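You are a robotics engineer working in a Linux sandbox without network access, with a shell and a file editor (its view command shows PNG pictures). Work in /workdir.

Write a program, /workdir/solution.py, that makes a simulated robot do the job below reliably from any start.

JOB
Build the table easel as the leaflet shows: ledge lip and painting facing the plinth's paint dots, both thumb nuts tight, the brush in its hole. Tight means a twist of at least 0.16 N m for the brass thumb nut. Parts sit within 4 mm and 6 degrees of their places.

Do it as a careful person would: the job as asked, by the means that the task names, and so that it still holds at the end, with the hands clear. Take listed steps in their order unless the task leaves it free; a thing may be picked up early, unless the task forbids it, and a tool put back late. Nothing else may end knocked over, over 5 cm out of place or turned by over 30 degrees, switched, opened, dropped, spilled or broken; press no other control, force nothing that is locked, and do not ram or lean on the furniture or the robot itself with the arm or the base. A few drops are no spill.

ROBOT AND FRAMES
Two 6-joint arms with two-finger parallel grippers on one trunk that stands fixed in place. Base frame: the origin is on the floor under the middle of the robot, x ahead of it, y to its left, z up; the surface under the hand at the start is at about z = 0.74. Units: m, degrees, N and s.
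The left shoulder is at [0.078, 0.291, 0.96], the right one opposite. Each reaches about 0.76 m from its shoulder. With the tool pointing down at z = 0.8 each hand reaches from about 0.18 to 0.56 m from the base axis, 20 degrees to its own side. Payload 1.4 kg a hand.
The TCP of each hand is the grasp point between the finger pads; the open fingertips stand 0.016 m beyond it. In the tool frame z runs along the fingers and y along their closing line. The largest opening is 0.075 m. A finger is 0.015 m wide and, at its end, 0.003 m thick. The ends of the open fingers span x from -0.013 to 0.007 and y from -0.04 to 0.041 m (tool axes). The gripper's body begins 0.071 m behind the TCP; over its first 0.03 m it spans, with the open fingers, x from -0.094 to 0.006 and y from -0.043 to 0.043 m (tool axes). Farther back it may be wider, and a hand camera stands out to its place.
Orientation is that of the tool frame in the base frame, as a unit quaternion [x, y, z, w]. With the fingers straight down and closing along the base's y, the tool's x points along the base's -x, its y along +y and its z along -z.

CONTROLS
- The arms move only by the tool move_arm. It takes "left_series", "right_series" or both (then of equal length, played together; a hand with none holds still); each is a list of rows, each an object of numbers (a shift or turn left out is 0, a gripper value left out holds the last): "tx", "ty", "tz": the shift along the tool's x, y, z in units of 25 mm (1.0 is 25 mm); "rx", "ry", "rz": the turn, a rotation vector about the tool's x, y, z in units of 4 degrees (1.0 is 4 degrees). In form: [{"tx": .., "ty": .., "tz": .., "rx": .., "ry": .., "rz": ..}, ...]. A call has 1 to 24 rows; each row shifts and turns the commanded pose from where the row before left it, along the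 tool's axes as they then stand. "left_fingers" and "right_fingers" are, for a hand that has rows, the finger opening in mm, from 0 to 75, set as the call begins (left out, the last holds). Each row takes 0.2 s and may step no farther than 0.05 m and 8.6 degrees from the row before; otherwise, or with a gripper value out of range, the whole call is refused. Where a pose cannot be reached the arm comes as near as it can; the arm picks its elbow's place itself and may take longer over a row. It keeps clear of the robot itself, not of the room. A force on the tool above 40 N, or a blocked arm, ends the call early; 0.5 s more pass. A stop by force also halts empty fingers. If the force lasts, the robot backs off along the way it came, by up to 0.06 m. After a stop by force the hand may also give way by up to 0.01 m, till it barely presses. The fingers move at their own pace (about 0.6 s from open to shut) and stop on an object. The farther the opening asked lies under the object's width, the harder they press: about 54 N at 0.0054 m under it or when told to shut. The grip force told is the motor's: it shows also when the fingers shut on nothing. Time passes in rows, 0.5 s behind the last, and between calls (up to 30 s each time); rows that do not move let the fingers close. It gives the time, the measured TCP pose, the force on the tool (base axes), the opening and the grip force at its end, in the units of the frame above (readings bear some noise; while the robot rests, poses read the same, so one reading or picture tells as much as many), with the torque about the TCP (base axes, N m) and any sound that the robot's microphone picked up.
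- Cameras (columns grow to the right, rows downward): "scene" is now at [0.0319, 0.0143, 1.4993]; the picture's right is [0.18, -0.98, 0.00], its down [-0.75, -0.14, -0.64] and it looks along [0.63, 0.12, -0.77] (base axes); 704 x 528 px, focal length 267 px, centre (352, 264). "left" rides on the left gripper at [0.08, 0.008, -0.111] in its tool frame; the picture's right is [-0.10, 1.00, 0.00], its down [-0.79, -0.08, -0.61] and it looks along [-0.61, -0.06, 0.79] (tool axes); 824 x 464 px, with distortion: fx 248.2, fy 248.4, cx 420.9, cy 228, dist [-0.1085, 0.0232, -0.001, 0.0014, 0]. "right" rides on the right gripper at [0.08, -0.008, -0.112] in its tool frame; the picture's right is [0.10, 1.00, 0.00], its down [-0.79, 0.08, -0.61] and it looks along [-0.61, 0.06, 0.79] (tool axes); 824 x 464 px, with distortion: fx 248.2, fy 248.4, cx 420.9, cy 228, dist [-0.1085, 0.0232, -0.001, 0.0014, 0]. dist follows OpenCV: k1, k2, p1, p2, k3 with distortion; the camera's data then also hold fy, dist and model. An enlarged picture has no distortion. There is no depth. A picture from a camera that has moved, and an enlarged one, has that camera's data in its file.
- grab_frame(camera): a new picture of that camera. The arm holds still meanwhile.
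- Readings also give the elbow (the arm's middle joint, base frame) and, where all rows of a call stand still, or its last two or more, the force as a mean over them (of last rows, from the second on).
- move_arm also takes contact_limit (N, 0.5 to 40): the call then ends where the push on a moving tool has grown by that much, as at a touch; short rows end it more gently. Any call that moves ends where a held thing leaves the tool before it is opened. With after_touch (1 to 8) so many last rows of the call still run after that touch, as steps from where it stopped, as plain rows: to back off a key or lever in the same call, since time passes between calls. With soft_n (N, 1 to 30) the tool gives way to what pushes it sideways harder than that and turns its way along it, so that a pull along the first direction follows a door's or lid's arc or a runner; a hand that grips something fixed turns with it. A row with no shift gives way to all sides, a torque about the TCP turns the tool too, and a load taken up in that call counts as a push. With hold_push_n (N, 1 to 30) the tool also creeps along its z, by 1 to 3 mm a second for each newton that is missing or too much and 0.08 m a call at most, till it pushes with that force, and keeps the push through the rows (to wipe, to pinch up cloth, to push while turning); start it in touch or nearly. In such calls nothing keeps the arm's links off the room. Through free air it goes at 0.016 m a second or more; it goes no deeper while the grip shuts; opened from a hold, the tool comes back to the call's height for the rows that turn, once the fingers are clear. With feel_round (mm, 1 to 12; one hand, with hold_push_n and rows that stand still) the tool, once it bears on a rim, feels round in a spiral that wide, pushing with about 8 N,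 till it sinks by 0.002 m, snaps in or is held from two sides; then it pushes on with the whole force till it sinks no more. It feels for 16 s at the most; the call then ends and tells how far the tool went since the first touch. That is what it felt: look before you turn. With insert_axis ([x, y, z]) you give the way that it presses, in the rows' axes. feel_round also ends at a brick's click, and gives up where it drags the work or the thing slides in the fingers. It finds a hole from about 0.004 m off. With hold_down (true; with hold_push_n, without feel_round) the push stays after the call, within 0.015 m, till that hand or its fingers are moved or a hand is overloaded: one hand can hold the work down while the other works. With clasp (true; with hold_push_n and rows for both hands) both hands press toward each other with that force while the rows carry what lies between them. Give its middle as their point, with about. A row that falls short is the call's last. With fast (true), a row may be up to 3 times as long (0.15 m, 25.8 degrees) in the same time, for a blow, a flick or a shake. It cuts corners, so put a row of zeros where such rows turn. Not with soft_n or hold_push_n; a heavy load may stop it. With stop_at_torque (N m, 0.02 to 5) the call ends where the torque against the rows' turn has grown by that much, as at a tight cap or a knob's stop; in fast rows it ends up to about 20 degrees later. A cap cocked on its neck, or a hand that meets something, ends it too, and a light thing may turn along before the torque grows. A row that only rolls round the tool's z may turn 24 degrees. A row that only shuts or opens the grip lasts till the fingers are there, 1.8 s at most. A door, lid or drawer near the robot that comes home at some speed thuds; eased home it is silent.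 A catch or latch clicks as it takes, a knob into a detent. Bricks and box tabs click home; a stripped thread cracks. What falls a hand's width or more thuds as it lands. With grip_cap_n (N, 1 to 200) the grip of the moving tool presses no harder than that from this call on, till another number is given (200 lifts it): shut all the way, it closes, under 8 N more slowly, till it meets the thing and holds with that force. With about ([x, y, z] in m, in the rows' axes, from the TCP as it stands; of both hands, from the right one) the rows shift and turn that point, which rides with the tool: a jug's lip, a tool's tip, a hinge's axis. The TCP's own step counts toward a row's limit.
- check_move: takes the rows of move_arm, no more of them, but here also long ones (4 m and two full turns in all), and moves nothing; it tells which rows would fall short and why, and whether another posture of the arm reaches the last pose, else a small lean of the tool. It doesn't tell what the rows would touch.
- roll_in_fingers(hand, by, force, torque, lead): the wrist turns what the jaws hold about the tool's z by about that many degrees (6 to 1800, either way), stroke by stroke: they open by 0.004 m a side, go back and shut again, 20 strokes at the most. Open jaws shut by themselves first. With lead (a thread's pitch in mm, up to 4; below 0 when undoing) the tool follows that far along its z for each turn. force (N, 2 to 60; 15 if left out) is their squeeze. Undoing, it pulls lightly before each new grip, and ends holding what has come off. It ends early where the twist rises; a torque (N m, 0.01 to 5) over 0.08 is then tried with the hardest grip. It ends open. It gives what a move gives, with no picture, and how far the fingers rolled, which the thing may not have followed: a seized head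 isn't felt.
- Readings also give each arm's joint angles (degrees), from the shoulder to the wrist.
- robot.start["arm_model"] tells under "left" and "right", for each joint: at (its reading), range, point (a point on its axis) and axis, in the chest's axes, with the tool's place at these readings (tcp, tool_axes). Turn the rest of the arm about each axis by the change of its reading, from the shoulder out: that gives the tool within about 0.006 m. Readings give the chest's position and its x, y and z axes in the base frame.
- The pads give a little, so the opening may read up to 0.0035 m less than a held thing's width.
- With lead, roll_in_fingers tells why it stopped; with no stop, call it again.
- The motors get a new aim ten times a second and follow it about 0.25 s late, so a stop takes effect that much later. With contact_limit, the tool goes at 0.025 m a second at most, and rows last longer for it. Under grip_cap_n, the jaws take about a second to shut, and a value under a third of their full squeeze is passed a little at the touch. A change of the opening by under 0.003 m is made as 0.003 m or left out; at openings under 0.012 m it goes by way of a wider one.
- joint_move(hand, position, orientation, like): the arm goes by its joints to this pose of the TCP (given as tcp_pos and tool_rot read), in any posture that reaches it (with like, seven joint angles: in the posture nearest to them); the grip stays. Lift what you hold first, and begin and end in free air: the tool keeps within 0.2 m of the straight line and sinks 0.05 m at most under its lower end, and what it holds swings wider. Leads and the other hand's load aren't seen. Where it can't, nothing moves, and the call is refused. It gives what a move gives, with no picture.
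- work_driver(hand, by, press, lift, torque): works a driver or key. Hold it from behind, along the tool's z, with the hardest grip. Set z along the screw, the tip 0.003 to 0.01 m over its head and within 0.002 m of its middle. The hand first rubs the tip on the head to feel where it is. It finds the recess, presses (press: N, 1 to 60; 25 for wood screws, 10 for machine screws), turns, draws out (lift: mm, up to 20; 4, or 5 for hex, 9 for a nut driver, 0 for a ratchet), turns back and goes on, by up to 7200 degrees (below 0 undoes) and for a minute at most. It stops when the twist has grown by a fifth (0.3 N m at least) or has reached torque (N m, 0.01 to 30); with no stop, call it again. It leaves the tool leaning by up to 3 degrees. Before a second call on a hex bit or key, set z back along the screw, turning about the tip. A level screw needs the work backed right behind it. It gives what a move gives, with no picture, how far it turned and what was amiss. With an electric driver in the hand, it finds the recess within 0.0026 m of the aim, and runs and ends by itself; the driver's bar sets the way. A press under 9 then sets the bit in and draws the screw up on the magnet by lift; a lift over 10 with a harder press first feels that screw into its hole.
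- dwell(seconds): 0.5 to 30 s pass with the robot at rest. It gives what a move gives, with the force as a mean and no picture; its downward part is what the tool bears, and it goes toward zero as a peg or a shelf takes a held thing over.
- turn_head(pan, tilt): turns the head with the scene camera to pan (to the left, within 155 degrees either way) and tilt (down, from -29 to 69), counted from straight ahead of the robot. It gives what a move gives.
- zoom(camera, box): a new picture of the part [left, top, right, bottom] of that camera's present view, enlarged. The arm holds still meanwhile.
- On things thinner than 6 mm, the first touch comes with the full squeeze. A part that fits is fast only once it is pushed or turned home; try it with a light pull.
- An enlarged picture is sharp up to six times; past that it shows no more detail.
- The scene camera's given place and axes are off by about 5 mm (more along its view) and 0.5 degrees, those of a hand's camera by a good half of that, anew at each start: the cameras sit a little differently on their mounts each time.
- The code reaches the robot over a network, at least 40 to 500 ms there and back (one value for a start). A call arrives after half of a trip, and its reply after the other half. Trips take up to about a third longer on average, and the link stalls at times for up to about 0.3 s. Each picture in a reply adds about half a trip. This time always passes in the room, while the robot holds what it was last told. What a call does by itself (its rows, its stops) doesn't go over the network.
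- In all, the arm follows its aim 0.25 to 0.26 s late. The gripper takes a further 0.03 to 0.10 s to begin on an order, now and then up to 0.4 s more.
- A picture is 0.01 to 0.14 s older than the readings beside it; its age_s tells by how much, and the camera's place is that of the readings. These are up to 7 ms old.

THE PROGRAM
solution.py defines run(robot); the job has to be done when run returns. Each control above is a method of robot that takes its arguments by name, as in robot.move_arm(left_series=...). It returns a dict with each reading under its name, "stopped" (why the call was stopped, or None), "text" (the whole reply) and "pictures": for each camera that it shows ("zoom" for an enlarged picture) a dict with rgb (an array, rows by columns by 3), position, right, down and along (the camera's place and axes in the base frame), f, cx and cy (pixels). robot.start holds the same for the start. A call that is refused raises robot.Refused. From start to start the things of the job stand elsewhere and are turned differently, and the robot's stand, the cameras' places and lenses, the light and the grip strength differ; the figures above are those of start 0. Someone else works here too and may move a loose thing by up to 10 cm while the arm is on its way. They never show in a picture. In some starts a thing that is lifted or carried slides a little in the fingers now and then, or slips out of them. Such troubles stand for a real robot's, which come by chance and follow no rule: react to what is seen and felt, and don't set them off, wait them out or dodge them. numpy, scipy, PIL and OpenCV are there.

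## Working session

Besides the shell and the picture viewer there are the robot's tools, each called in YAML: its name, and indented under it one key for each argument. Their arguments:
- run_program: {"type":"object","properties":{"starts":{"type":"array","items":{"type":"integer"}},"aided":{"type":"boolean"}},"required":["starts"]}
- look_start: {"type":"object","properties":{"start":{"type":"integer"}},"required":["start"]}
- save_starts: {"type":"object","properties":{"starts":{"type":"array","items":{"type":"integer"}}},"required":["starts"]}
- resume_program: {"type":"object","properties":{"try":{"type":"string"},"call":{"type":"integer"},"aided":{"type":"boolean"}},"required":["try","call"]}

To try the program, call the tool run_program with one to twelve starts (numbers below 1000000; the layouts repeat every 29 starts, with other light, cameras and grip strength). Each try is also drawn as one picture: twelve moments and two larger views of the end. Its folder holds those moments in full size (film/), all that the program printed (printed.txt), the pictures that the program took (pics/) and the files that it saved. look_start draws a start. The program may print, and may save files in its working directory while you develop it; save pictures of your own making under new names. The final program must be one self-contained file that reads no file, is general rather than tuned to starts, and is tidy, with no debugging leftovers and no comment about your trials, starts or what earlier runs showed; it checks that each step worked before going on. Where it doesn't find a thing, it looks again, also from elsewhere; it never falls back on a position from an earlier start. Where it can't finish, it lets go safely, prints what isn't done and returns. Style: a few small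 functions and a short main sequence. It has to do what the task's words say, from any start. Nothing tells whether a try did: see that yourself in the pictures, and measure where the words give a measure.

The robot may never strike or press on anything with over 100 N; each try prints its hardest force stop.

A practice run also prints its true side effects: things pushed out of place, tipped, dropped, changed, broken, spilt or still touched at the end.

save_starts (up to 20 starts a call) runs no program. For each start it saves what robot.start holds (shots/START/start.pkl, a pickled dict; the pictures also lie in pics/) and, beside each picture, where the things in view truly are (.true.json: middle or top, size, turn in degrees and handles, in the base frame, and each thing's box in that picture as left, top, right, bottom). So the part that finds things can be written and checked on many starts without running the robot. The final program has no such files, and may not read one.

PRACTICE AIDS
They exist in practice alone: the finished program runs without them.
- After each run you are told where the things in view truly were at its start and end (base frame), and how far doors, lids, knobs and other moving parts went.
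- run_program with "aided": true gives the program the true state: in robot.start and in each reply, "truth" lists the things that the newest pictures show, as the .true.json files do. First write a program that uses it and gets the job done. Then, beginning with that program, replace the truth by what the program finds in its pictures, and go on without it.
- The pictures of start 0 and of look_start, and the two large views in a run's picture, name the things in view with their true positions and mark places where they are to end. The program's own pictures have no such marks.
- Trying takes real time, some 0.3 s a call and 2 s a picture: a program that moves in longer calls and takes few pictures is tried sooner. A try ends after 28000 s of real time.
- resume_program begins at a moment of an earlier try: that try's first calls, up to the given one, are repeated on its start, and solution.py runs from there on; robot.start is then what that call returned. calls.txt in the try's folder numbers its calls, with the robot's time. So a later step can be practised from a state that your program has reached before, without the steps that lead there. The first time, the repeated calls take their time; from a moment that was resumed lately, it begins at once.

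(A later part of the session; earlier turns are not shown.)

View /tmp/m.png

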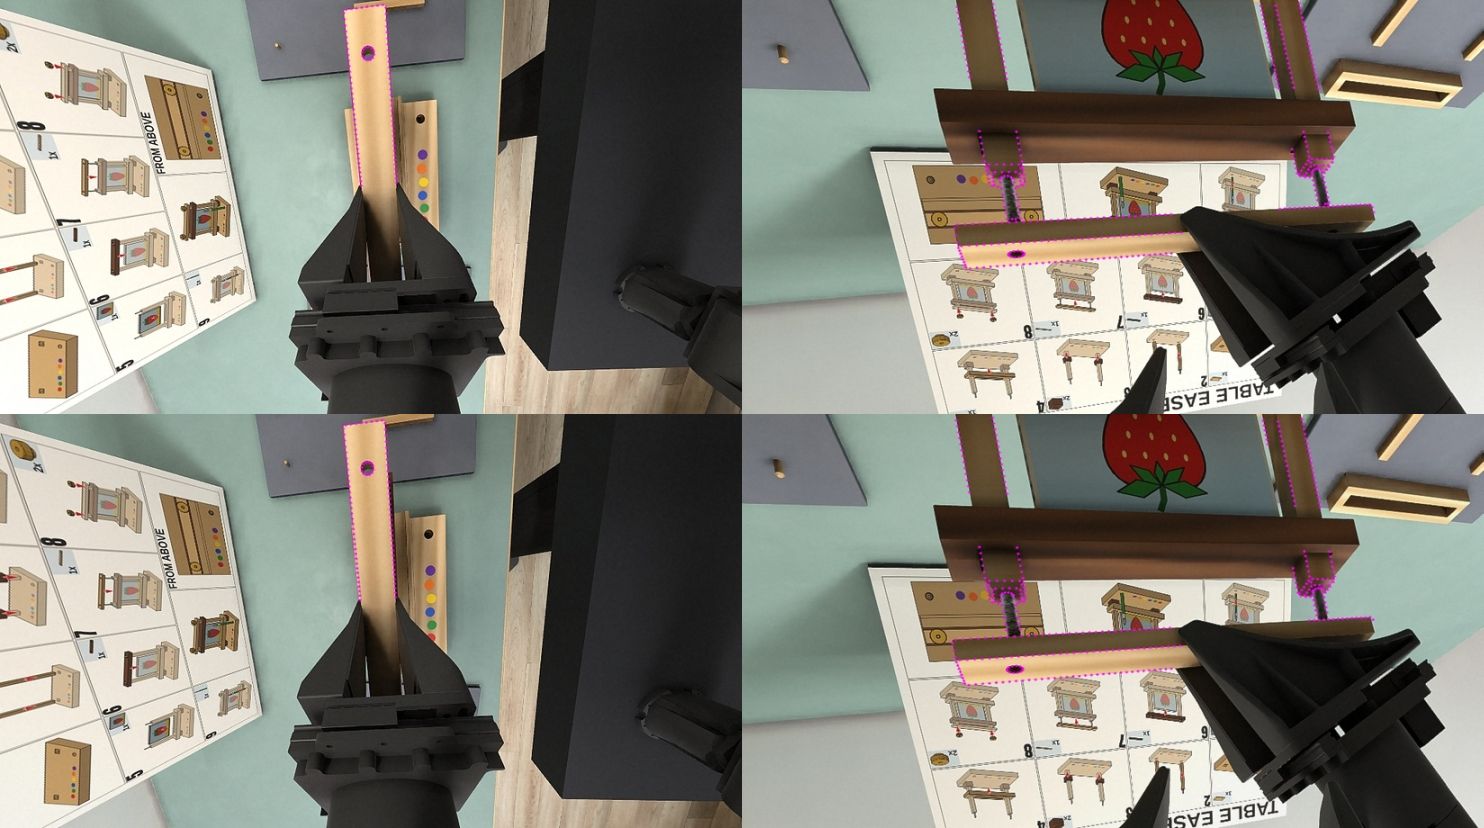

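```bash
cd /workdir && awk '/STEP 10/,/STEP 11/' runs/033_start14/log.txt | grep -v "obs.*OK\|choose\|FAIL 0.00" | sed 's/ {} ->//' | cut -c1-125 | head -60; echo; awk '/STEP 12/,/STROKES/' runs/033_start14/log.txt | grep -v "obs plinth.*OK\|choose\|FAIL 0.00\|obs rail" | cut -c1-125 | head -12
```

```text
[384 724s] STEP 10 fit ['clamp bar'] cpu 63
[393 747s]   settle 1 [0.8 1.0 1.1] [0.4 0.1 -0.2] droop [-1.2 0.1 1.1 0.1 0.0 -0.0]
[396 750s] PICKED clamp bar left w 31.0 [-0.5 0.2 9.0]
[401 765s]   watch right True [43.8 -94.6 1069.2]
[404 765s]   inspect clamp bar 3 [1.7 -0.1 75.6] [0.1 -0.3 0.4]
[405 770s]   settle 1 [0.8 1.5 -2.5] [0.3 0.6 -0.4] droop [-1.7 -0.8 2.7 -0.3 -0.2 -0.2]
[410 780s]   settle 4 [0.3 0.0 0.1] [0.0 -0.0 -0.0] droop [-2.5 -1.8 2.9 -0.4 -0.3 -0.1]
[413 780s]   inspect clamp bar 3 [-1.3 0.1 42.1] [-0.0 0.1 0.1]
[414 785s]   settle 1 [-0.4 0.1 0.2] [0.1 -0.0 0.1] droop [-2.2 -1.8 2.8 -0.4 -0.3 -0.1]
[417 785s]   inspect clamp bar 3 [-1.7 0.1 42.2] [-0.1 0.1 -0.0]
[418 789s]   settle 1 [0.4 0.3 0.9] [-0.1 -0.2 -0.1] droop [-2.5 -2.0 2.3 -0.3 -0.3 -0.2]
[421 789s]   inspect clamp bar 3 [-1.3 0.1 42.6] [-0.1 0.1 0.1]
[422 794s]   press [29] [2.8 -2.6 31.4] [-0.6 -0.7 -0.3] [2.2, -1.6, 2.5]
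[425 794s]   inspect clamp bar 3 [-0.0 -0.6 32.1] [-0.8 -0.7 -0.2]
[427 800s]   settle 1 [-0.7 -0.3 1.4] [-0.1 -0.3 0.1] droop [-2.1 -1.9 1.4 -0.1 -0.2 -0.1]
[430 800s]   inspect clamp bar 3 [-1.1 -1.4 43.5] [-0.2 -0.1 -0.3]
[431 804s]   settle 1 [-0.1 -0.4 0.7] [0.1 -0.1 0.2] droop [-2.0 -1.7 1.0 -0.1 -0.3 0.0]
[434 804s]   inspect clamp bar 3 [-1.5 -0.2 42.4] [0.0 0.2 -0.3]
[436 810s]   settle 2 [-0.3 0.3 -1.8] [-0.1 -0.0 -0.1] droop [-1.3 -1.6 3.2 -0.1 -0.4 0.1]
[439 810s]   inspect clamp bar 3 [-1.7 0.6 39.8] [0.0 0.1 0.1]
[440 815s]   press [29] [3.0 -2.4 31.7] [-0.6 -0.7 0.1] [3.2, -2.1, 1.8]
[443 815s]   inspect clamp bar 3 [0.3 -0.8 32.0] [-0.7 -0.6 0.1]
[446 815s]   inspect clamp bar 3 [1.2 -2.8 31.9] [-0.7 -0.6 -0.3]
[447 821s]   press [16.9 0.0 0.0] [5.8 -6.5 27.7] [-1.9 -1.8 -0.2] [0.6, -0.9, 5.1]
[448 823s]   press [12.7 0.0 0.0] [5.4 -7.1 26.4] [-2.0 -2.0 -0.3] [2.0, -0.6, 5.5]
[449 827s]   press [18.4 2.0 2.0] [5.3 -4.1 26.8] [-1.7 -1.3 0.1] [0.6, -1.0, 3.0]
[450 830s]   press [18.8 4.0 2.0] [4.1 -5.5 26.1] [-1.8 -1.1 -0.0] [1.5, -0.9, 4.6]
[451 834s]   press [18.1 6.0 2.0] [3.7 -5.1 24.9] [-1.8 -0.9 0.1] [2.3, -0.4, 6.9]
[451 834s] TROUBLE the clamp bar binds ['run', 'attempt', 'fit', 'insert', 'lower']
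[459 855s] SETDOWN clamp bar [467.1 60.2 747.6 0.0 0.0 0.1]
[468 870s]   settle 3 [0.2 -0.3 0.5] [-0.2 -0.1 0.1] droop [-1.4 -1.9 -1.5 0.3 0.3 0.0]
[471 874s] PICKED clamp bar left w 31.0 [-0.5 4.2 11.8]
[475 885s]   watch right True [162.8 -121.0 1038.3]
[478 885s]   inspect clamp bar 3 [-2.3 2.5 71.8] [0.4 0.6 -0.1]
[479 889s]   settle 1 [0.1 1.0 -3.3] [0.5 0.5 -0.1] droop [-1.4 -2.5 0.4 0.0 -0.0 0.1]
[481 893s]   settle 1 [0.1 0.2 -2.0] [0.2 0.3 -0.0] droop [-1.5 -2.6 1.6 -0.2 -0.2 0.1]
[484 893s]   inspect clamp bar 3 [-2.4 0.8 39.9] [0.4 0.4 -0.3]
[489 906s]   settle 5 [0.3 0.1 0.6] [-0.1 -0.2 -0.2] droop [-0.6 -3.0 3.0 -0.2 -0.4 0.0]
[492 906s]   inspect clamp bar 3 [-1.7 -0.5 42.4] [-0.1 0.0 0.2]
[493 911s]   settle 1 [0.2 0.2 0.7] [-0.1 -0.1 -0.2] droop [-0.8 -3.2 2.6 -0.2 -0.4 -0.1]
[496 911s]   inspect clamp bar 3 [-1.7 0.1 42.4] [-0.0 0.1 0.1]
[497 915s]   press [29] [-0.0 0.2 28.4] [0.0 0.0 -0.1] [2.1, 0.1, 1.3]
[500 915s]   inspect clamp bar 3 [-0.7 0.1 28.5] [0.0 0.1 0.2]
[503 915s]   inspect clamp bar 3 [-1.3 -0.1 28.5] [-0.0 0.1 0.2]
[504 922s]   press [13.5 0.0 0.0] [-0.7 0.3 11.8] [0.1 -0.0 -0.2] [-1.3, 1.2, -1.8]
[505 923s]   press [12] [-0.4 0.0 11.8] [0.0 -0.1 -0.1] [1.3, -0.9, -0.7]
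[506 926s]   press [-3] [-0.2 0.2 -0.6] [-0.1 -0.2 -0.1] [0.7, -1.0, 3.0]
[509 926s]   inspect clamp bar 3 [-1.2 0.6 -0.2] [-0.2 -0.2 -0.1]
[515 932s]   inspect clamp bar 3 [-1.1 0.3 -0.5] [-0.0 0.2 -0.2]
[515 932s] SEATED clamp bar [23.9 0.3 134.5] [-1.1 0.3 -0.5 -0.0 0.2 -0.2]
[515 932s] STEP 11 fit ['rail'] cpu 79

[599 1053s] STEP 12 fasten [1] cpu 90
[604 1066s]   search nut left v265 0.90 [207.1 96.6 748.5 -7.7 7.2 -145.0]
[604 1066s] TROUBLE the nut was not where it had been ['attempt', 'fasten', 'fit', 'pick']
[607 1073s]   obs nut left v266 OK 0.77 [0.6 0.8 2.9 -4.4 -2.5 0.3] -> [207.5 97.4 750.4]
[609 1076s]   obs nut left v267 OK 0.80 [0.5 0.1 1.1 -0.7 -0.8 -0.0] -> [207.7 97.5 750.9]
[612 1083s]   settle 2 [-0.8 -1.1 0.6] [-0.0 0.0 0.3] droop [0.4 -4.0 0.7 -0.1 -0.1 0.1]
[615 1087s]   obs nut left v268 OK 0.83 [1.3 0.1 0.2 0.2 -1.0 -0.2] -> [206.8 96.4 786.4]
[615 1087s] PICKED nut left w 26.2 [0.5 2.7 12.2]
[619 1096s]   obs nut left v270 OK 0.84 [-0.5 -0.0 0.6 0.9 0.5 -0.1] -> [385.4 133.4 975.2]
[620 1101s]   watch right True [415.4 -191.1 1057.5]
[623 1101s]   obs nut left v271 OK 0.86 [-0.4 -0.0 0.3 0.1 0.6 -0.1] -> [384.7 133.5 974.7]
[623 1101s]   obs nut right v272 OK 0.95 [-1.3 -0.4 -1.9 1.7 2.2 0.1] -> [384.5 133.8 973.1]
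```

```bash
cd /workdir && awk '/STEP 13/,/STROKES/' runs/033_start30/log.txt | grep -v "obs plinth.*OK\|FAIL 0.00\|obs rail\|settle" | cut -c1-145 | head -36; echo;  awk '/STEP 12/,/STROKES/' runs/033_start35/log.txt | grep -v "obs plinth.*OK\|FAIL 0.00\|obs rail\|settle" | cut -c1-145 | head -40
```

```text
[735 1229s] STEP 13 fasten [2] cpu 97
[735 1229s]   choose nut [663.2 -326.0 747.6] 85.0 1.1 right tilt 28 skew 0
[738 1235s]   obs nut right v276 OK 0.76 [-2.5 -2.8 4.4 3.3 5.7 -0.1] -> [660.8 -327.5 750.1]
[740 1238s]   obs nut right v277 OK 0.80 [0.6 -0.7 1.3 0.3 0.2 -0.1] -> [660.9 -327.7 750.2]
[740 1238s] TROUBLE out of reach of the right arm ['fasten', 'fit', 'pick', 'line', 'joints']
[741 1240s]   choose nut [660.9 -327.7 750.2] 85.0 0.4 right tilt 35 skew 0
[744 1243s]   obs nut right v278 OK 0.84 [-0.6 -0.9 1.2 0.0 0.3 -0.2] -> [660.7 -328.5 750.5]
[746 1246s]   obs nut right v279 OK 0.79 [0.5 -0.1 -0.0 -0.1 -0.1 -0.1] -> [660.8 -328.5 750.5]
[753 1257s]   obs nut right v280 OK 0.90 [1.6 0.4 -0.9 0.6 -0.5 -0.1] -> [656.2 -327.8 777.3]
[753 1257s] PICKED nut right w 26.9 [-4.7 0.9 11.7]
[755 1262s]    REPLY move_arm stopped in row 7 (right hand): the held thing left the tool; the commanded pose is now the {} [('right', [13.3, 57.
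[755 1262s] TROUBLE the right arm stopped in row 7 (right hand): the held thing left the tool; the commanded pose is now the measured one ['go', 
[758 1264s]   search nut right v282 0.80 [649.2 -157.4 748.9 0.8 -0.3 17.2]
[758 1264s]   choose nut [649.2 -157.4 748.9] 85.0 0.7 right tilt 35 skew 0
[761 1270s]   obs nut right v283 OK 0.75 [-1.8 -1.2 0.6 -1.2 0.1 -0.1] -> [648.0 -157.9 749.2]
[763 1272s]   obs nut right v284 OK 0.79 [-1.8 1.9 0.9 -0.1 -0.2 0.0] -> [646.7 -157.3 749.8]
[769 1281s]   obs nut right v285 OK 0.90 [-0.5 0.9 -1.8 0.1 0.2 -0.1] -> [641.8 -159.0 773.7]
[769 1281s] PICKED nut right w 26.9 [-4.6 -3.1 10.2]
[772 1288s]   obs nut right v287 OK 0.92 [0.6 1.0 -0.9 0.1 0.1 -0.0] -> [379.4 84.1 968.5]
[773 1292s]   watch left True [251.7 339.3 1066.1]
[775 1292s]   obs nut right v288 OK 0.92 [0.5 0.9 -0.6 0.1 -0.0 0.0] -> [379.7 84.0 968.6]
[775 1292s]   obs nut left v289 OK 0.81 [1.8 0.9 -1.6 0.2 0.5 -0.1] -> [380.8 84.4 968.0]
[775 1292s]   inspect nut 2 [-1.9 1.6 17.0] [-0.4 0.4 0.0]
[781 1301s]   obs nut right v290 OK 0.89 [-0.1 0.4 -0.4 0.0 -0.2 -0.1] -> [381.6 83.3 965.7]
[781 1301s]   obs nut left v291 OK 0.78 [0.4 0.2 -1.0 0.1 0.4 -0.1] -> [381.7 83.3 965.6]
[781 1301s]   inspect nut 2 [-1.0 1.0 14.6] [-0.1 0.0 -0.0]
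[785 1306s]   obs nut right v292 OK 0.84 [-0.1 0.5 -0.4 -0.0 -0.1 -0.0] -> [381.8 82.7 964.6]
[785 1306s]   obs nut left v293 OK 0.81 [-0.1 -0.1 -1.1 0.2 0.4 -0.1] -> [381.8 82.6 964.5]
[785 1306s]   inspect nut 2 [-1.2 0.6 13.5] [-0.1 -0.0 -0.1]
[788 1308s]   obs nut right v294 OK 0.91 [-0.1 0.4 -0.2 0.0 -0.4 -0.0] -> [382.9 82.2 964.4]
[788 1308s]   obs nut left v295 OK 0.89 [-0.4 -0.2 -1.2 0.1 0.3 -0.1] -> [382.8 82.0 964.3]
[788 1308s]   inspect nut 2 [-0.3 0.1 13.3] [0.1 -0.3 -0.1]
[789 1311s]   press [1] {} -> [-0.1 -0.5 4.2] [-0.0 -0.4 -0.0] [1.7, 2.4, 1.1]
[790 1315s]   press [1.0 1.0 3.0] {} -> [-2.2 -0.3 0.6] [-0.2 0.5 -0.0] [-2.3, -2.7, -2.2]
[792 1315s]   obs nut right v296 OK 0.92 [-0.2 0.3 -0.2 0.8 -1.1 -0.0] -> [380.4 81.3 951.6]
[792 1315s]   obs nut left v297 OK 0.80 [0.8 0.4 -0.2 0.5 0.1 0.1] -> [380.7 81.5 951.6]

[462 653s] STEP 12 fasten [1] cpu 69
[462 653s]   choose nut [557.7 -30.6 747.6] 85.0 1.1 left tilt 28 skew 0
[462 653s]   choose nut [557.7 -30.6 747.6] -85.0 0.9 right tilt 28 skew 0
[462 653s]   choose nut [340.0 314.9 755.3] 85.0 0.5 left tilt 7 skew 0
[462 653s]   choose nut [340.0 314.9 755.3] -85.0 0.6 left tilt 14 skew 0
[462 653s]   choose nut [340.0 314.9 755.3] 85.0 0.5 left tilt 7 skew 0
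[466 665s]   obs nut left v207 OK 0.50 [7.1 4.5 -6.6 1.1 -0.1 -0.3] -> [345.9 318.9 749.3]
[468 667s]   obs nut left v208 FAIL 0.31 [0.3 1.0 -0.1 0.0 -0.0 -0.0] -> [345.9 318.9 749.3]
[469 667s]   search nut left v209 0.00 None
[471 671s]   search nut scene v210 0.00 None
[475 671s]   search nut scene v211 0.00 None
[476 676s]   watch left True [188.2 401.5 1115.7]
[477 676s]   search nut left v215 0.00 None
[478 680s]   watch left True [335.1 347.7 981.9]
[479 680s]   search nut left v216 0.00 None
[480 683s]   watch left True [372.8 394.7 1059.1]
[481 683s]   search nut left v217 0.00 None
[482 687s]   watch left True [397.1 278.1 1128.8]
[483 687s]   search nut left v218 0.00 None
[484 689s]   watch left True [441.7 416.5 1068.7]
[485 689s]   search nut left v219 0.00 None
[486 692s]   watch left True [577.5 241.3 1092.5]
[487 692s]   search nut left v220 0.00 None
[489 701s]   watch right True [352.9 -343.3 957.9]
[490 701s]   search nut right v221 0.55 None
[491 704s]   watch right True [495.1 -268.3 1054.7]
[492 704s]   search nut right v222 0.00 None
[493 708s]   watch right True [364.3 -476.5 1090.4]
[494 708s]   search nut right v223 0.53 None
[495 710s]   watch right True [393.1 -467.1 1093.3]
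[496 710s]   search nut right v224 0.62 None
[496 710s] TROUBLE the nut was not found ['attempt', 'fasten', 'fit', 'pick', 'locate']
[498 714s]   search nut scene v225 0.00 None
[502 714s]   search nut scene v226 0.00 None
[503 720s]   watch left True [303.0 252.7 1115.3]
[504 720s]   search nut left v230 0.00 None
[505 722s]   watch left True [236.5 451.8 1108.5]
[506 722s]   search nut left v231 0.00 None
[507 725s]   watch left True [386.6 204.3 1154.2]
[508 725s]   search nut left v232 0.00 None
```

```bash
cd /workdir; wc -l src/*.py; cat src/a_geometry.py src/b_shapes.py src/c_vision.py
```

```text
   92 src/a_geometry.py
  169 src/b_shapes.py
  166 src/c_vision.py
  220 src/d_world.py
  219 src/e_arm.py
  158 src/f_plan.py
  186 src/g_bench.py
  184 src/h_skills.py
  167 src/i_fit.py
  185 src/j_job.py
  124 src/z_debug.py
 1870 total
"""Builds the table easel.

Lengths are in mm and angles in degrees; a pose is a 4 x 4 matrix. The parts are found by fitting
their outlines to the pictures, and the same fits calibrate the soft arms against the plinth.
"""
import contextlib
import functools
import itertools

import cv2
import numpy as np
from numpy.linalg import inv, norm
from scipy.spatial import ConvexHull
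from scipy.spatial.transform import Rotation

cv2.setNumThreads(1)
rng = np.random.default_rng(0)
UP = np.eye(4)


class Trouble(Exception):
    """A step did not work."""


class NoWay(Trouble):
    """A place cannot be reached without a collision."""


# ---------------------------------------------------------------- poses

def shift(x=0.0, y=0.0, z=0.0):
    x, y, z = np.broadcast_arrays(x, y, z)
    T = np.zeros(x.shape + (4, 4)) + np.eye(4)
    T[..., 0, 3], T[..., 1, 3], T[..., 2, 3] = x, y, z
    return T


def turn(axis, angle):
    i, j = {'x': (1, 2), 'y': (2, 0), 'z': (0, 1)}[axis]
    a = np.radians(angle)
    T = np.zeros(np.shape(a) + (4, 4)) + np.eye(4)
    T[..., i, i] = T[..., j, j] = np.cos(a)
    T[..., j, i], T[..., i, j] = np.sin(a), -np.sin(a)
    return T


def pose(place, rotation):
    T = shift(*np.moveaxis(np.asarray(place, float), -1, 0))
    T[..., :3, :3] = rotation.as_matrix()
    return T


def twist(v):
    """The pose of a shift v[:3] and a rotation vector v[3:]."""
    v = np.array(v, float)
    return pose(v[..., :3], Rotation.from_rotvec(v[..., 3:], degrees=True))


def untwist(T):
    return np.concatenate([T[..., :3, 3], Rotation.from_matrix(T[..., :3, :3]).as_rotvec(degrees=True)], -1)


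def apply(T, points):
    return points @ np.swapaxes(T[..., :3, :3], -1, -2) + T[..., None, :3, 3]


def between(A, B, steps):
    """Poses on the straight way from A (left out) to B."""
    return A @ twist(np.linspace(0, 1, steps + 1)[1:, None] * untwist(inv(A) @ B))


def products(*lists):
    """Every product of one pose from each list."""
    out = np.eye(4)[None]
    for poses in lists:
        out = (out[:, None] @ np.reshape(poses, (1, -1, 4, 4))).reshape(-1, 4, 4)
    return out


def pointing(heading, tilt):
    """Tool orientations: fingers down, then swung by tilt toward the heading."""
    return products(turn('z', heading), turn('y', 180 - np.asarray(tilt, float)))


def yaw(T):
    return np.degrees(np.arctan2(T[1, 0] - T[0, 1], T[0, 0] + T[1, 1]))


def lean(T):
    return np.degrees(np.arccos(np.clip(T[..., 2, 2], -1, 1)))


# ---------------------------------------------------------------- shapes

def some(items, count):
    return items[np.linspace(0, len(items) - 1, min(count, len(items))).astype(int)]


def square(x, y, half_x, half_y=None):
    return np.array([[-1, -1], [1, -1], [1, 1], [-1, 1]]) * [half_x, half_y or half_x] + [x, y]


def circle(x, y, radius, corners=24):
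    a = np.arange(corners) * 2 * np.pi / corners
    return np.c_[np.cos(a), np.sin(a)] * radius + [x, y]


def level(outline, *heights):
    return np.vstack([np.c_[outline, np.full(len(outline), z)] for z in heights])


def box(x, y, z):
    return np.array(list(itertools.product(x, y, z)), float)


class Shape:
    """Convex solids with points along their edges, and spots whose colour is known."""

    def __init__(self, spacing=3.0):
        self.spacing, self.solids, self.corners = spacing, [], np.zeros((0, 3))
        self.edges = np.zeros((0, 5, 3))  # point, direction, the normals of both faces, number of the feature
        self.features = 0
        self.spots, self.spot_colours = np.zeros((0, 2, 3)), np.zeros(0, int)  # point and normal

    def _edge(self, a, b, normals):
        count = max(1, round(norm(b - a) / self.spacing))
        rows = [[a + (b - a) * (i + 0.5) / count, (b - a) / norm(b - a), *normals, [self.features] * 3]
                for i in range(count)]
        self.edges = np.concatenate([self.edges, rows])

    def paint(self, points, normal, colour):
        if colour:
            self.spots = np.concatenate([self.spots, [[p, normal] for p in points]])
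            self.spot_colours = np.r_[self.spot_colours, [COLOURS.index(colour)] * len(points)]
        return self

    def solid(self, corners, colour=None):
        hull, self.features = ConvexHull(corners), self.features + 1
        normals = hull.equations[:, :3]
        self.solids.append(np.unique(hull.equations.round(5), axis=0))
        for i, (triangle, neighbours) in enumerate(zip(hull.simplices, hull.neighbors)):
            for k, j in enumerate(neighbours):
                if j > i and normals[i] @ normals[j] < 0.9999:
                    self._edge(*corners[np.delete(triangle, k)], normals[[i, j]])
            a, b, c = corners[triangle]
            count = int(norm(np.cross(b - a, c - a)) / (16 * self.spacing ** 2) + rng.random())
            if count:
                self.paint(rng.dirichlet([2, 2, 2], count) @ [a, b, c], normals[i], colour)
        self.planes = np.vstack(self.solids)
        self.firsts = np.cumsum([0] + [len(s) for s in self.solids[:-1]])
        thinned = np.unique((self.edges[:, 0] / max(5, self.spacing)).round(), axis=0, return_index=True)[1]
        self.corners = np.vstack([self.corners, corners])
        self.points = np.vstack([some(self.corners, 80), self.edges[thinned, 0]])
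        self.low, self.high = self.corners.min(0), self.corners.max(0)
        return self

    def mark(self, outline, z, colour='dark', facing=1):
        """A hole, groove or dot in a level face."""
        ring, normal = level(outline, z), np.array([0, 0, facing])
        self.features += 1
        for a, b in zip(ring, np.roll(ring, -1, 0)):
            self._edge(a, b, [normal, normal])
        keep = ~np.all((self.spots[:, 0] > ring.min(0) - 1) & (self.spots[:, 0] < ring.max(0) + 1), 1)
        self.spots, self.spot_colours = self.spots[keep], self.spot_colours[keep]
        inner = ring[::max(1, len(ring) // 4)]
        self.paint(ring.mean(0) + 0.35 * (inner - ring.mean(0)), normal, colour)
        return self

    def distance(self, points):
        """About how far points lie outside the shape (below 0: inside)."""
        heights = points @ self.planes[:, :3].T + self.planes[:, 3]
        return np.maximum.reduceat(heights, self.firsts, -1).min(-1)

    def hides(self, eye, points, grow):
        """Whether the shape, grown a little, stands between the eye and each point."""
        here = points @ self.planes[:, :3].T + self.planes[:, 3] - grow
        there = self.planes[:, :3] @ eye + self.planes[:, 3] - grow
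        crossing = here / (here - there + 1e-9)
        enters = np.maximum.reduceat(np.where(here > 0, np.where(there > 0, 2, crossing), 0), self.firsts, 1)
        leaves = np.minimum.reduceat(np.where((there > 0) & (here <= 0), crossing, 1), self.firsts, 1)
        return ((enters < leaves) & (leaves < 1)).any(1)


COLOURS = ['dark', 'wood', 'walnut', 'brass', 'green', 'red', 'board']
TABLE = 740.0
POST_X, POST_Y, BRUSH_HOLE = 25.0, 85.0, (-45.0, -85.0)


def plinth_shape():
    shape = Shape(4).solid(box((-70, 70), (-110, 110), (-25.5, 0)), 'wood').mark(circle(*BRUSH_HOLE, 6.65, 16), 0)
    for y in (-POST_Y, POST_Y):
        shape.mark(square(POST_X, y, 8.3), 0)
    for i, colour in enumerate(['red', 'green', None, None, None, None]):
        shape.mark(circle(-43.5 - 2.3 * (i % 2), 76.7 - 21.7 * i, 7.9, 12), 0, colour)
    return shape


def bar_shape(x, half_height, hole, colour):
    shape = Shape().solid(box(x, (-108, 108), (0.4 - half_height, half_height)), colour)
    for y in (-POST_Y, POST_Y):
        shape.mark(hole + [0, y], half_height).mark(hole + [0, y], -half_height, facing=-1)
    return shape


def board_shape(x, y, *fittings):
    """A board whose middle lies at x, y from the canvas or brush that stands on it."""
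    shape = Shape(6).solid(box((x - 160, x + 160), (y - 130, y + 130), (0.5, 8)), 'board')
    for corners in fittings:
        shape.solid(corners + [x, y, 0], 'wood')
    return shape


def lathe(shape, colour, *profile, corners=16):
    """Adds a round solid, given as pairs of height and radius."""
    return shape.solid(np.vstack([level(circle(0, 0, r, corners), z) for z, r in profile]), colour)


@functools.cache
def hand_shape(opening):
    """Fingers, body, motor and camera, in the tool frame."""
    shape = Shape(7)
    for side in (-1, 1):
        sections = [((-2, 6), 3, 16), ((-16, 7), 7, 0), ((-88, 7), 30, -58)]
        rings = [box(x, side * (opening / 2 + np.array([0, thick])), [z]) for x, thick, z in sections]
        shape.solid(np.vstack(rings[:2])).solid(np.vstack(rings[1:]))
    wide = max(45, opening / 2 + 35)
    shape.solid(box((-94, 7), (-wide, wide), (-101, -58))).solid(level(circle(-44, 0, 35, 8), -200, -101))
    return shape.solid(box((-10, 90), (-14, 14), (-140, -126))).solid(box((79, 105), (-21, 21), (-140, -112)))


LINKS = [Shape(20).solid(box((-42, 42), (-48, 48), (-30, 300))),
         Shape(14).solid(np.vstack([box((-95, 40), (-42, 42), [-30]), box((-95, -25), (-38, 38), [275])])),
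         Shape(14).solid(box((-36, 36), (-42, 42), (0, 105)))]
SHAPES = {
    'plinth': plinth_shape(),
    'upright': lathe(Shape().solid(np.vstack([level(square(0, 0, 6), -102.7, 81), level(square(0, 0, 8), -100.3, 78.6)]),
                                   'wood'), None, (81, 3), (102.5, 3), corners=12),
    'spacer': Shape(2).solid(level(square(0, 0, 14.85), -11.5, 12), 'walnut')
    .mark(square(0, 0, 8.6), 12).mark(square(0, 0, 8.6), -12, facing=-1),
    'ledge': bar_shape((-37.2, 16), 8, square(0, 0, 8.6), 'wood').mark(square(0, 0, 6.6, 66), 8, None)
    .solid(box((-37.5, -33.5), (-108, 108), (8, 12))),
    'canvas': Shape().solid(box((-6, 6), (-65, 65), (-50, 50))).paint(box([-6], (-18, 0, 18), (-8, 4)), [-1, 0, 0], 'red'),
    'clamp bar': bar_shape((-16, 16), 8, square(0, 0, 8.6), 'walnut').mark(square(0, 0, 6.6, 66), -8, None, -1),
    'rail': bar_shape((-12, 12), 5, circle(0, 0, 3.65, 12), 'wood'),
    'nut': lathe(lathe(Shape(2), 'brass', (-2.5, 13.1), (-1.5, 13.65), (6.4, 13.65), (7.5, 13.1), corners=24),
                 'brass', (-7.5, 7.8), (-2.5, 7.8)).mark(circle(0, 0, 3.25, 16), 7.5),
    'brush': lathe(lathe(lathe(Shape(4), 'green', (-67.5, 6), (0, 5.8), (25.5, 5)), None, (25.5, 5), (43, 4.7)),
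                   None, (43, 4.7), (52, 5), (67, 2)),
    'bar board': board_shape(-131, 0, box((-130, 87), (-60, -50), (8, 16)), box((-130, 87), (50, 60), (8, 16)),
                             box((116, 145), (-75, 75), (8, 22))),
    'upright board': board_shape(-120, 60, box((-100, 0), (-50, -40), (8, 16)), box((-100, 0), (50, 60), (8, 16)),
                                 box((100, 140), (-80, -40), (8, 30)), box((118, 122), (18, 22), (8, 18)),
                                 box((118, 122), (88, 92), (8, 18))),
    'room': Shape(500).solid(box((-400, 1200), (-1500, 1500), (-200, 0)))
    .solid(box((-900, 1200), (-900, -680), (0, 1000))),
    'deck': Shape(20).solid(box((-100, 157), (-460, 460), (800, 895))).solid(level(circle(65, 300, 70, 8), 895, 1010))
    .solid(level(circle(65, -300, 70, 8), 895, 1010)),
    'leaflet': Shape(10).solid(np.vstack([box((-96, 96), (-210, 210), [2]), box([36], (-210, 210), [265])])),
}


# ---------------------------------------------------------------- pictures

def ramp(value, low, high):
    return np.clip((value - low) / (high - low), 0, 1)


def colour_maps(rgb):
    """How well each pixel agrees with each of the COLOURS."""
    r, g, b = np.moveaxis(np.log(cv2.GaussianBlur(rgb.astype(np.float32), (0, 0), 0.7) + 6), -1, 0)
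    bright = np.exp(np.maximum(r, g))
    warm, yellow = r - g, g - b
    glare = 0.6 * ramp(np.exp(r), 245, 255)
    return [ramp(bright, 105, 55),
            np.maximum(glare, ramp(r - b, 0.02, 0.12) * ramp(warm, -0.08, -0.02) * ramp(warm, 0.4, 0.3)
                       * ramp(yellow, 0.8, 0.55) * ramp(bright, 55, 85)),
            ramp(warm, 0.14, 0.22) * ramp(warm, 0.8, 0.6) * ramp(yellow - warm, 0.15, 0.02) * ramp(bright, 20, 35),
            np.maximum(glare, ramp(yellow, 0.4, 0.7) * ramp(warm, -0.15, -0.05) * ramp(warm, 0.5, 0.38)
                       * ramp(bright, 45, 70)),
            ramp(warm, -0.3, -0.5) * ramp(yellow, 0.2, 0.4),
            ramp(warm, 0.5, 0.8) * ramp(yellow, 0.5, 0.3) * ramp(bright, 45, 70),
            ramp(yellow, 0.05, -0.02) * ramp(abs(warm), 0.18, 0.1) * ramp(bright, 45, 70) * ramp(bright, 250, 230)]


class Lens:
    """Where points in a camera's frame fall in its picture."""

    def __init__(self, picture):
        self.focal = np.array([picture['f'], picture.get('fy', picture['f'])])
        self.centre, self.size = np.array([picture['cx'], picture['cy']]), np.array(picture['rgb'].shape[1::-1])
        self.distortion = picture.get('dist')

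    def pixels(self, points):
        depth = np.maximum(points[..., 2], 1)
        x, y = points[..., 0] / depth, points[..., 1] / depth
        if self.distortion is not None:
            k1, k2, p1, p2 = self.distortion[:4]
            r = x * x + y * y
            gain = 1 + k1 * r + k2 * r * r
            x, y = x * gain + 2 * p1 * x * y + p2 * (r + 2 * x * x), y * gain + p1 * (r + 2 * y * y) + 2 * p2 * x * y
        return np.stack([x, y], -1) * self.focal + self.centre

    def holds(self, pixels, border=3):
        return ((pixels > border) & (pixels < self.size - 1 - border)).all(-1)

    def box(self, points):
        """A part of the picture that holds the points and shows them no finer than the shapes are modelled."""
        pixels, scale = np.clip(self.pixels(points), 0, self.size), self.focal[0] / np.median(abs(points[:, 2]))
        low, high = pixels.min(0) - 8 - 10 * scale, pixels.max(0) + 8 + 10 * scale
        half = self.size / 2 * np.clip(max(*(high - low) / self.size, scale / 2.4), 1 / 6, 1)
        middle = np.clip((low + high) / 2, half, self.size - half)
        return np.r_[middle - half, middle + half].round().astype(int).tolist()


class View(Lens):
    """A picture, prepared for matching shapes against it. Poses here are in the camera's frame."""

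    def __init__(self, picture, camera):
        super().__init__(picture)
        self.camera, rgb = camera, np.ascontiguousarray(picture['rgb'])
        self.lab = cv2.GaussianBlur(cv2.cvtColor(rgb, cv2.COLOR_RGB2LAB).astype(np.float32), (0, 0), 0.7)
        gx, gy = (cv2.Sobel(self.lab, -1, i, 1 - i, scale=1 / 8) for i in (1, 0))
        xx, yy, xy = (np.einsum('ijk,ijk->ij', a, b) for a, b in ((gx, gx), (gy, gy), (gx, gy)))
        strength = xx + yy + 6 ** 2
        self.maps = [np.dstack([(yy - xx) / strength, -2 * xy / strength, *colour_maps(rgb)])]
        for _ in range(5):
            self.maps.append(cv2.pyrDown(self.maps[-1]) * np.float32([1.5] * 2 + [1] * len(COLOURS)))

    def sample(self, pixels, channel, blur=0):
        maps = self.maps[blur]
        x, y = (np.clip(pixels[..., i] / 2 ** blur + 0.5, 0, maps.shape[1 - i] - 1).astype(int) for i in (0, 1))
        return maps[y, x, channel] * self.holds(pixels, 0)

    def outline(self, edges, T):
        """Where the edge points fall, and which way the edges run there."""
        pixels = self.pixels(apply(T, edges[:, 0]))
        along = self.pixels(apply(T, edges[:, 0] + 0.1 * edges[:, 1])) - pixels
        return pixels, along / (norm(along, axis=-1, keepdims=True) + 1e-9)

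    def colour_score(self, spots, colours, T, blur=0):
        seen, score = facing(spots[:, 0], spots[:, 1], T), 0
        found = self.sample(self.pixels(apply(T, spots[:, 0])), colours + 2, blur) * seen
        for colour in set(colours):
            own = colours == colour
            score = score + found[..., own].sum(-1) / (seen[..., own].sum(-1) + 0.1) / len(set(colours))
        return score

    def edge_score(self, edges, T, blur):
        (pixels, along), seen = self.outline(edges, T), showing(edges, T)
        x, y = along[..., 0], along[..., 1]
        agreement = self.sample(pixels, 0, blur) * (x * x - y * y) + self.sample(pixels, 1, blur) * 2 * x * y
        return (agreement * seen).sum(-1) / (seen.sum(-1) + 1)

    def misses(self, edges, T, window):
        """How far each edge point lies off the nearest edge in the picture; how a twist or a swelling changes that."""
        pixels, along = self.outline(edges, T)
        across, steps = along[:, ::-1] * [1, -1], np.arange(-window - 1, window + 1.1, 0.5)
        swollen = edges[:, 0] + 0.01 * (edges[:, 2] + edges[:, 3]) * ((edges[:, 2] * edges[:, 3]).sum(1) < 0.9999)[:, None]
        nudged = self.pixels(np.vstack([apply(T @ twist(np.eye(6) * 0.01), edges[:, 0]), [apply(T, swollen)]]))
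        slopes = ((nudged - pixels) * across).sum(-1).T / 0.01
        profile = 0
        for side in (-1, 0, 1):
            grid = np.float32((pixels + side * along)[:, None] + steps[:, None] * across[:, None])
            profile = profile + cv2.remap(self.lab, grid, None, cv2.INTER_CUBIC, borderMode=cv2.BORDER_REPLICATE) / 3
        contrast = norm(profile[:, 2:] - profile[:, :-2], axis=-1)
        before, here, after, steps = contrast[:, :-2], contrast[:, 1:-1], contrast[:, 2:], steps[2:-2]
        merit = here ** 0.5 * (here >= before) * (here > after) * (here > 2.5) / (1 + (steps / window) ** 2)
        best = np.arange(len(edges)), merit.argmax(1)
        peak = steps[best[1]] + 0.25 * (before - after)[best] / ((before - 2 * here + after)[best] - 1e-6)
        return np.where(merit[best] > 0, peak, 99), slopes


def facing(points, normals, T):
    eye = inv(T)[..., :3, 3]
    return eye @ normals.T > (points * normals).sum(-1)


def showing(edges, T):
    """Edges that show: creases on a face toward the camera, and the outline of round bodies."""
    one, other = (facing(edges[:, 0], edges[:, i], T) for i in (2, 3))
    bend = (edges[:, 2] * edges[:, 3]).sum(-1)
    return (one ^ other) | one & other & ((bend < 0.8) | (bend > 0.9999))


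def fit(view, shape, T, spread, in_sight):
    """Fits the shape near T. Gives its pose, that pose's covariance and a score from 0 to 1."""
    def visible(T):
        edges = shape.edges[showing(shape.edges, T)]
        return some(edges[in_sight(T, edges[:, 0])], 400)

    edges, middle, cloud = visible(T), np.zeros(6), spread
    if len(edges) < 15:
        return T, spread, 0
    slopes = view.misses(edges, T, 1)[1][:, :6]
    spots = some(np.flatnonzero(in_sight(T, shape.spots[:, 0])), 60)
    edges = some(shape.edges[in_sight(T, shape.edges[:, 0], False)], 600)
    edges = some(edges[showing(edges, T @ twist(rng.multivariate_normal(middle, spread, 8))).any(0)], 130)
    for _ in range(14):
        width = np.sqrt(np.mean((slopes @ cloud * slopes).sum(1)))
        if width < 0.8:
            break
        blur, tries = int(np.clip(np.log2(width) - 0.3, 0, 5)), rng.multivariate_normal(middle, cloud, 200)
        poses = T @ twist(tries)
        scores = view.edge_score(edges, poses, blur) - 0.004 * (tries @ inv(spread) * tries).sum(1)
        scores += 0.5 * view.colour_score(shape.spots[spots], shape.spot_colours[spots], poses, max(blur - 1, 0))
        best = tries[np.argsort(-scores)[:16]]
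        middle, cloud = best[:8].mean(0), 0.35 * cloud + 0.65 * np.cov(best.T)
    swelling = np.diag([0] * 6 + [np.hypot(0.1, 0.3 * T[2, 3] / view.focal[0]) ** -2])
    start, T, prior = T, T @ twist(middle), np.pad(inv(spread) / 4, (0, 1)) + swelling
    for window in (4, 3, 2, 1.5):
        edges = visible(T) if window > 2 else edges
        if len(edges) < 15:
            return T, spread, 0
        (misses, slopes), step, back = view.misses(edges, T, window), np.zeros(7), np.r_[untwist(inv(T) @ start), 0]
        for _ in range(4):
            weights = min(2, 100 / len(edges)) / (1 + ((misses - slopes @ step) / (window / 3)) ** 2) ** 2
            information = slopes.T * weights @ slopes
            step = np.linalg.solve(information + prior, slopes.T @ (weights * misses) + prior @ back)
        T = T @ twist(step[:6])
    hits = abs(misses - slopes @ step) < 0.8
    expected = inv(np.linalg.cholesky(slopes.T @ slopes + 20 * prior))
    weakest = np.linalg.eigvalsh(expected @ (slopes.T * hits @ slopes + 20 * prior) @ expected.T)[0]
    features = edges[:, 4, 0].astype(int)
    share = np.average(hits, weights=np.bincount(features)[features] ** -0.5)
    return T, inv(information + swelling + 1e-5 * np.eye(7))[:6, :6], (2 * share + weakest) / 3
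```

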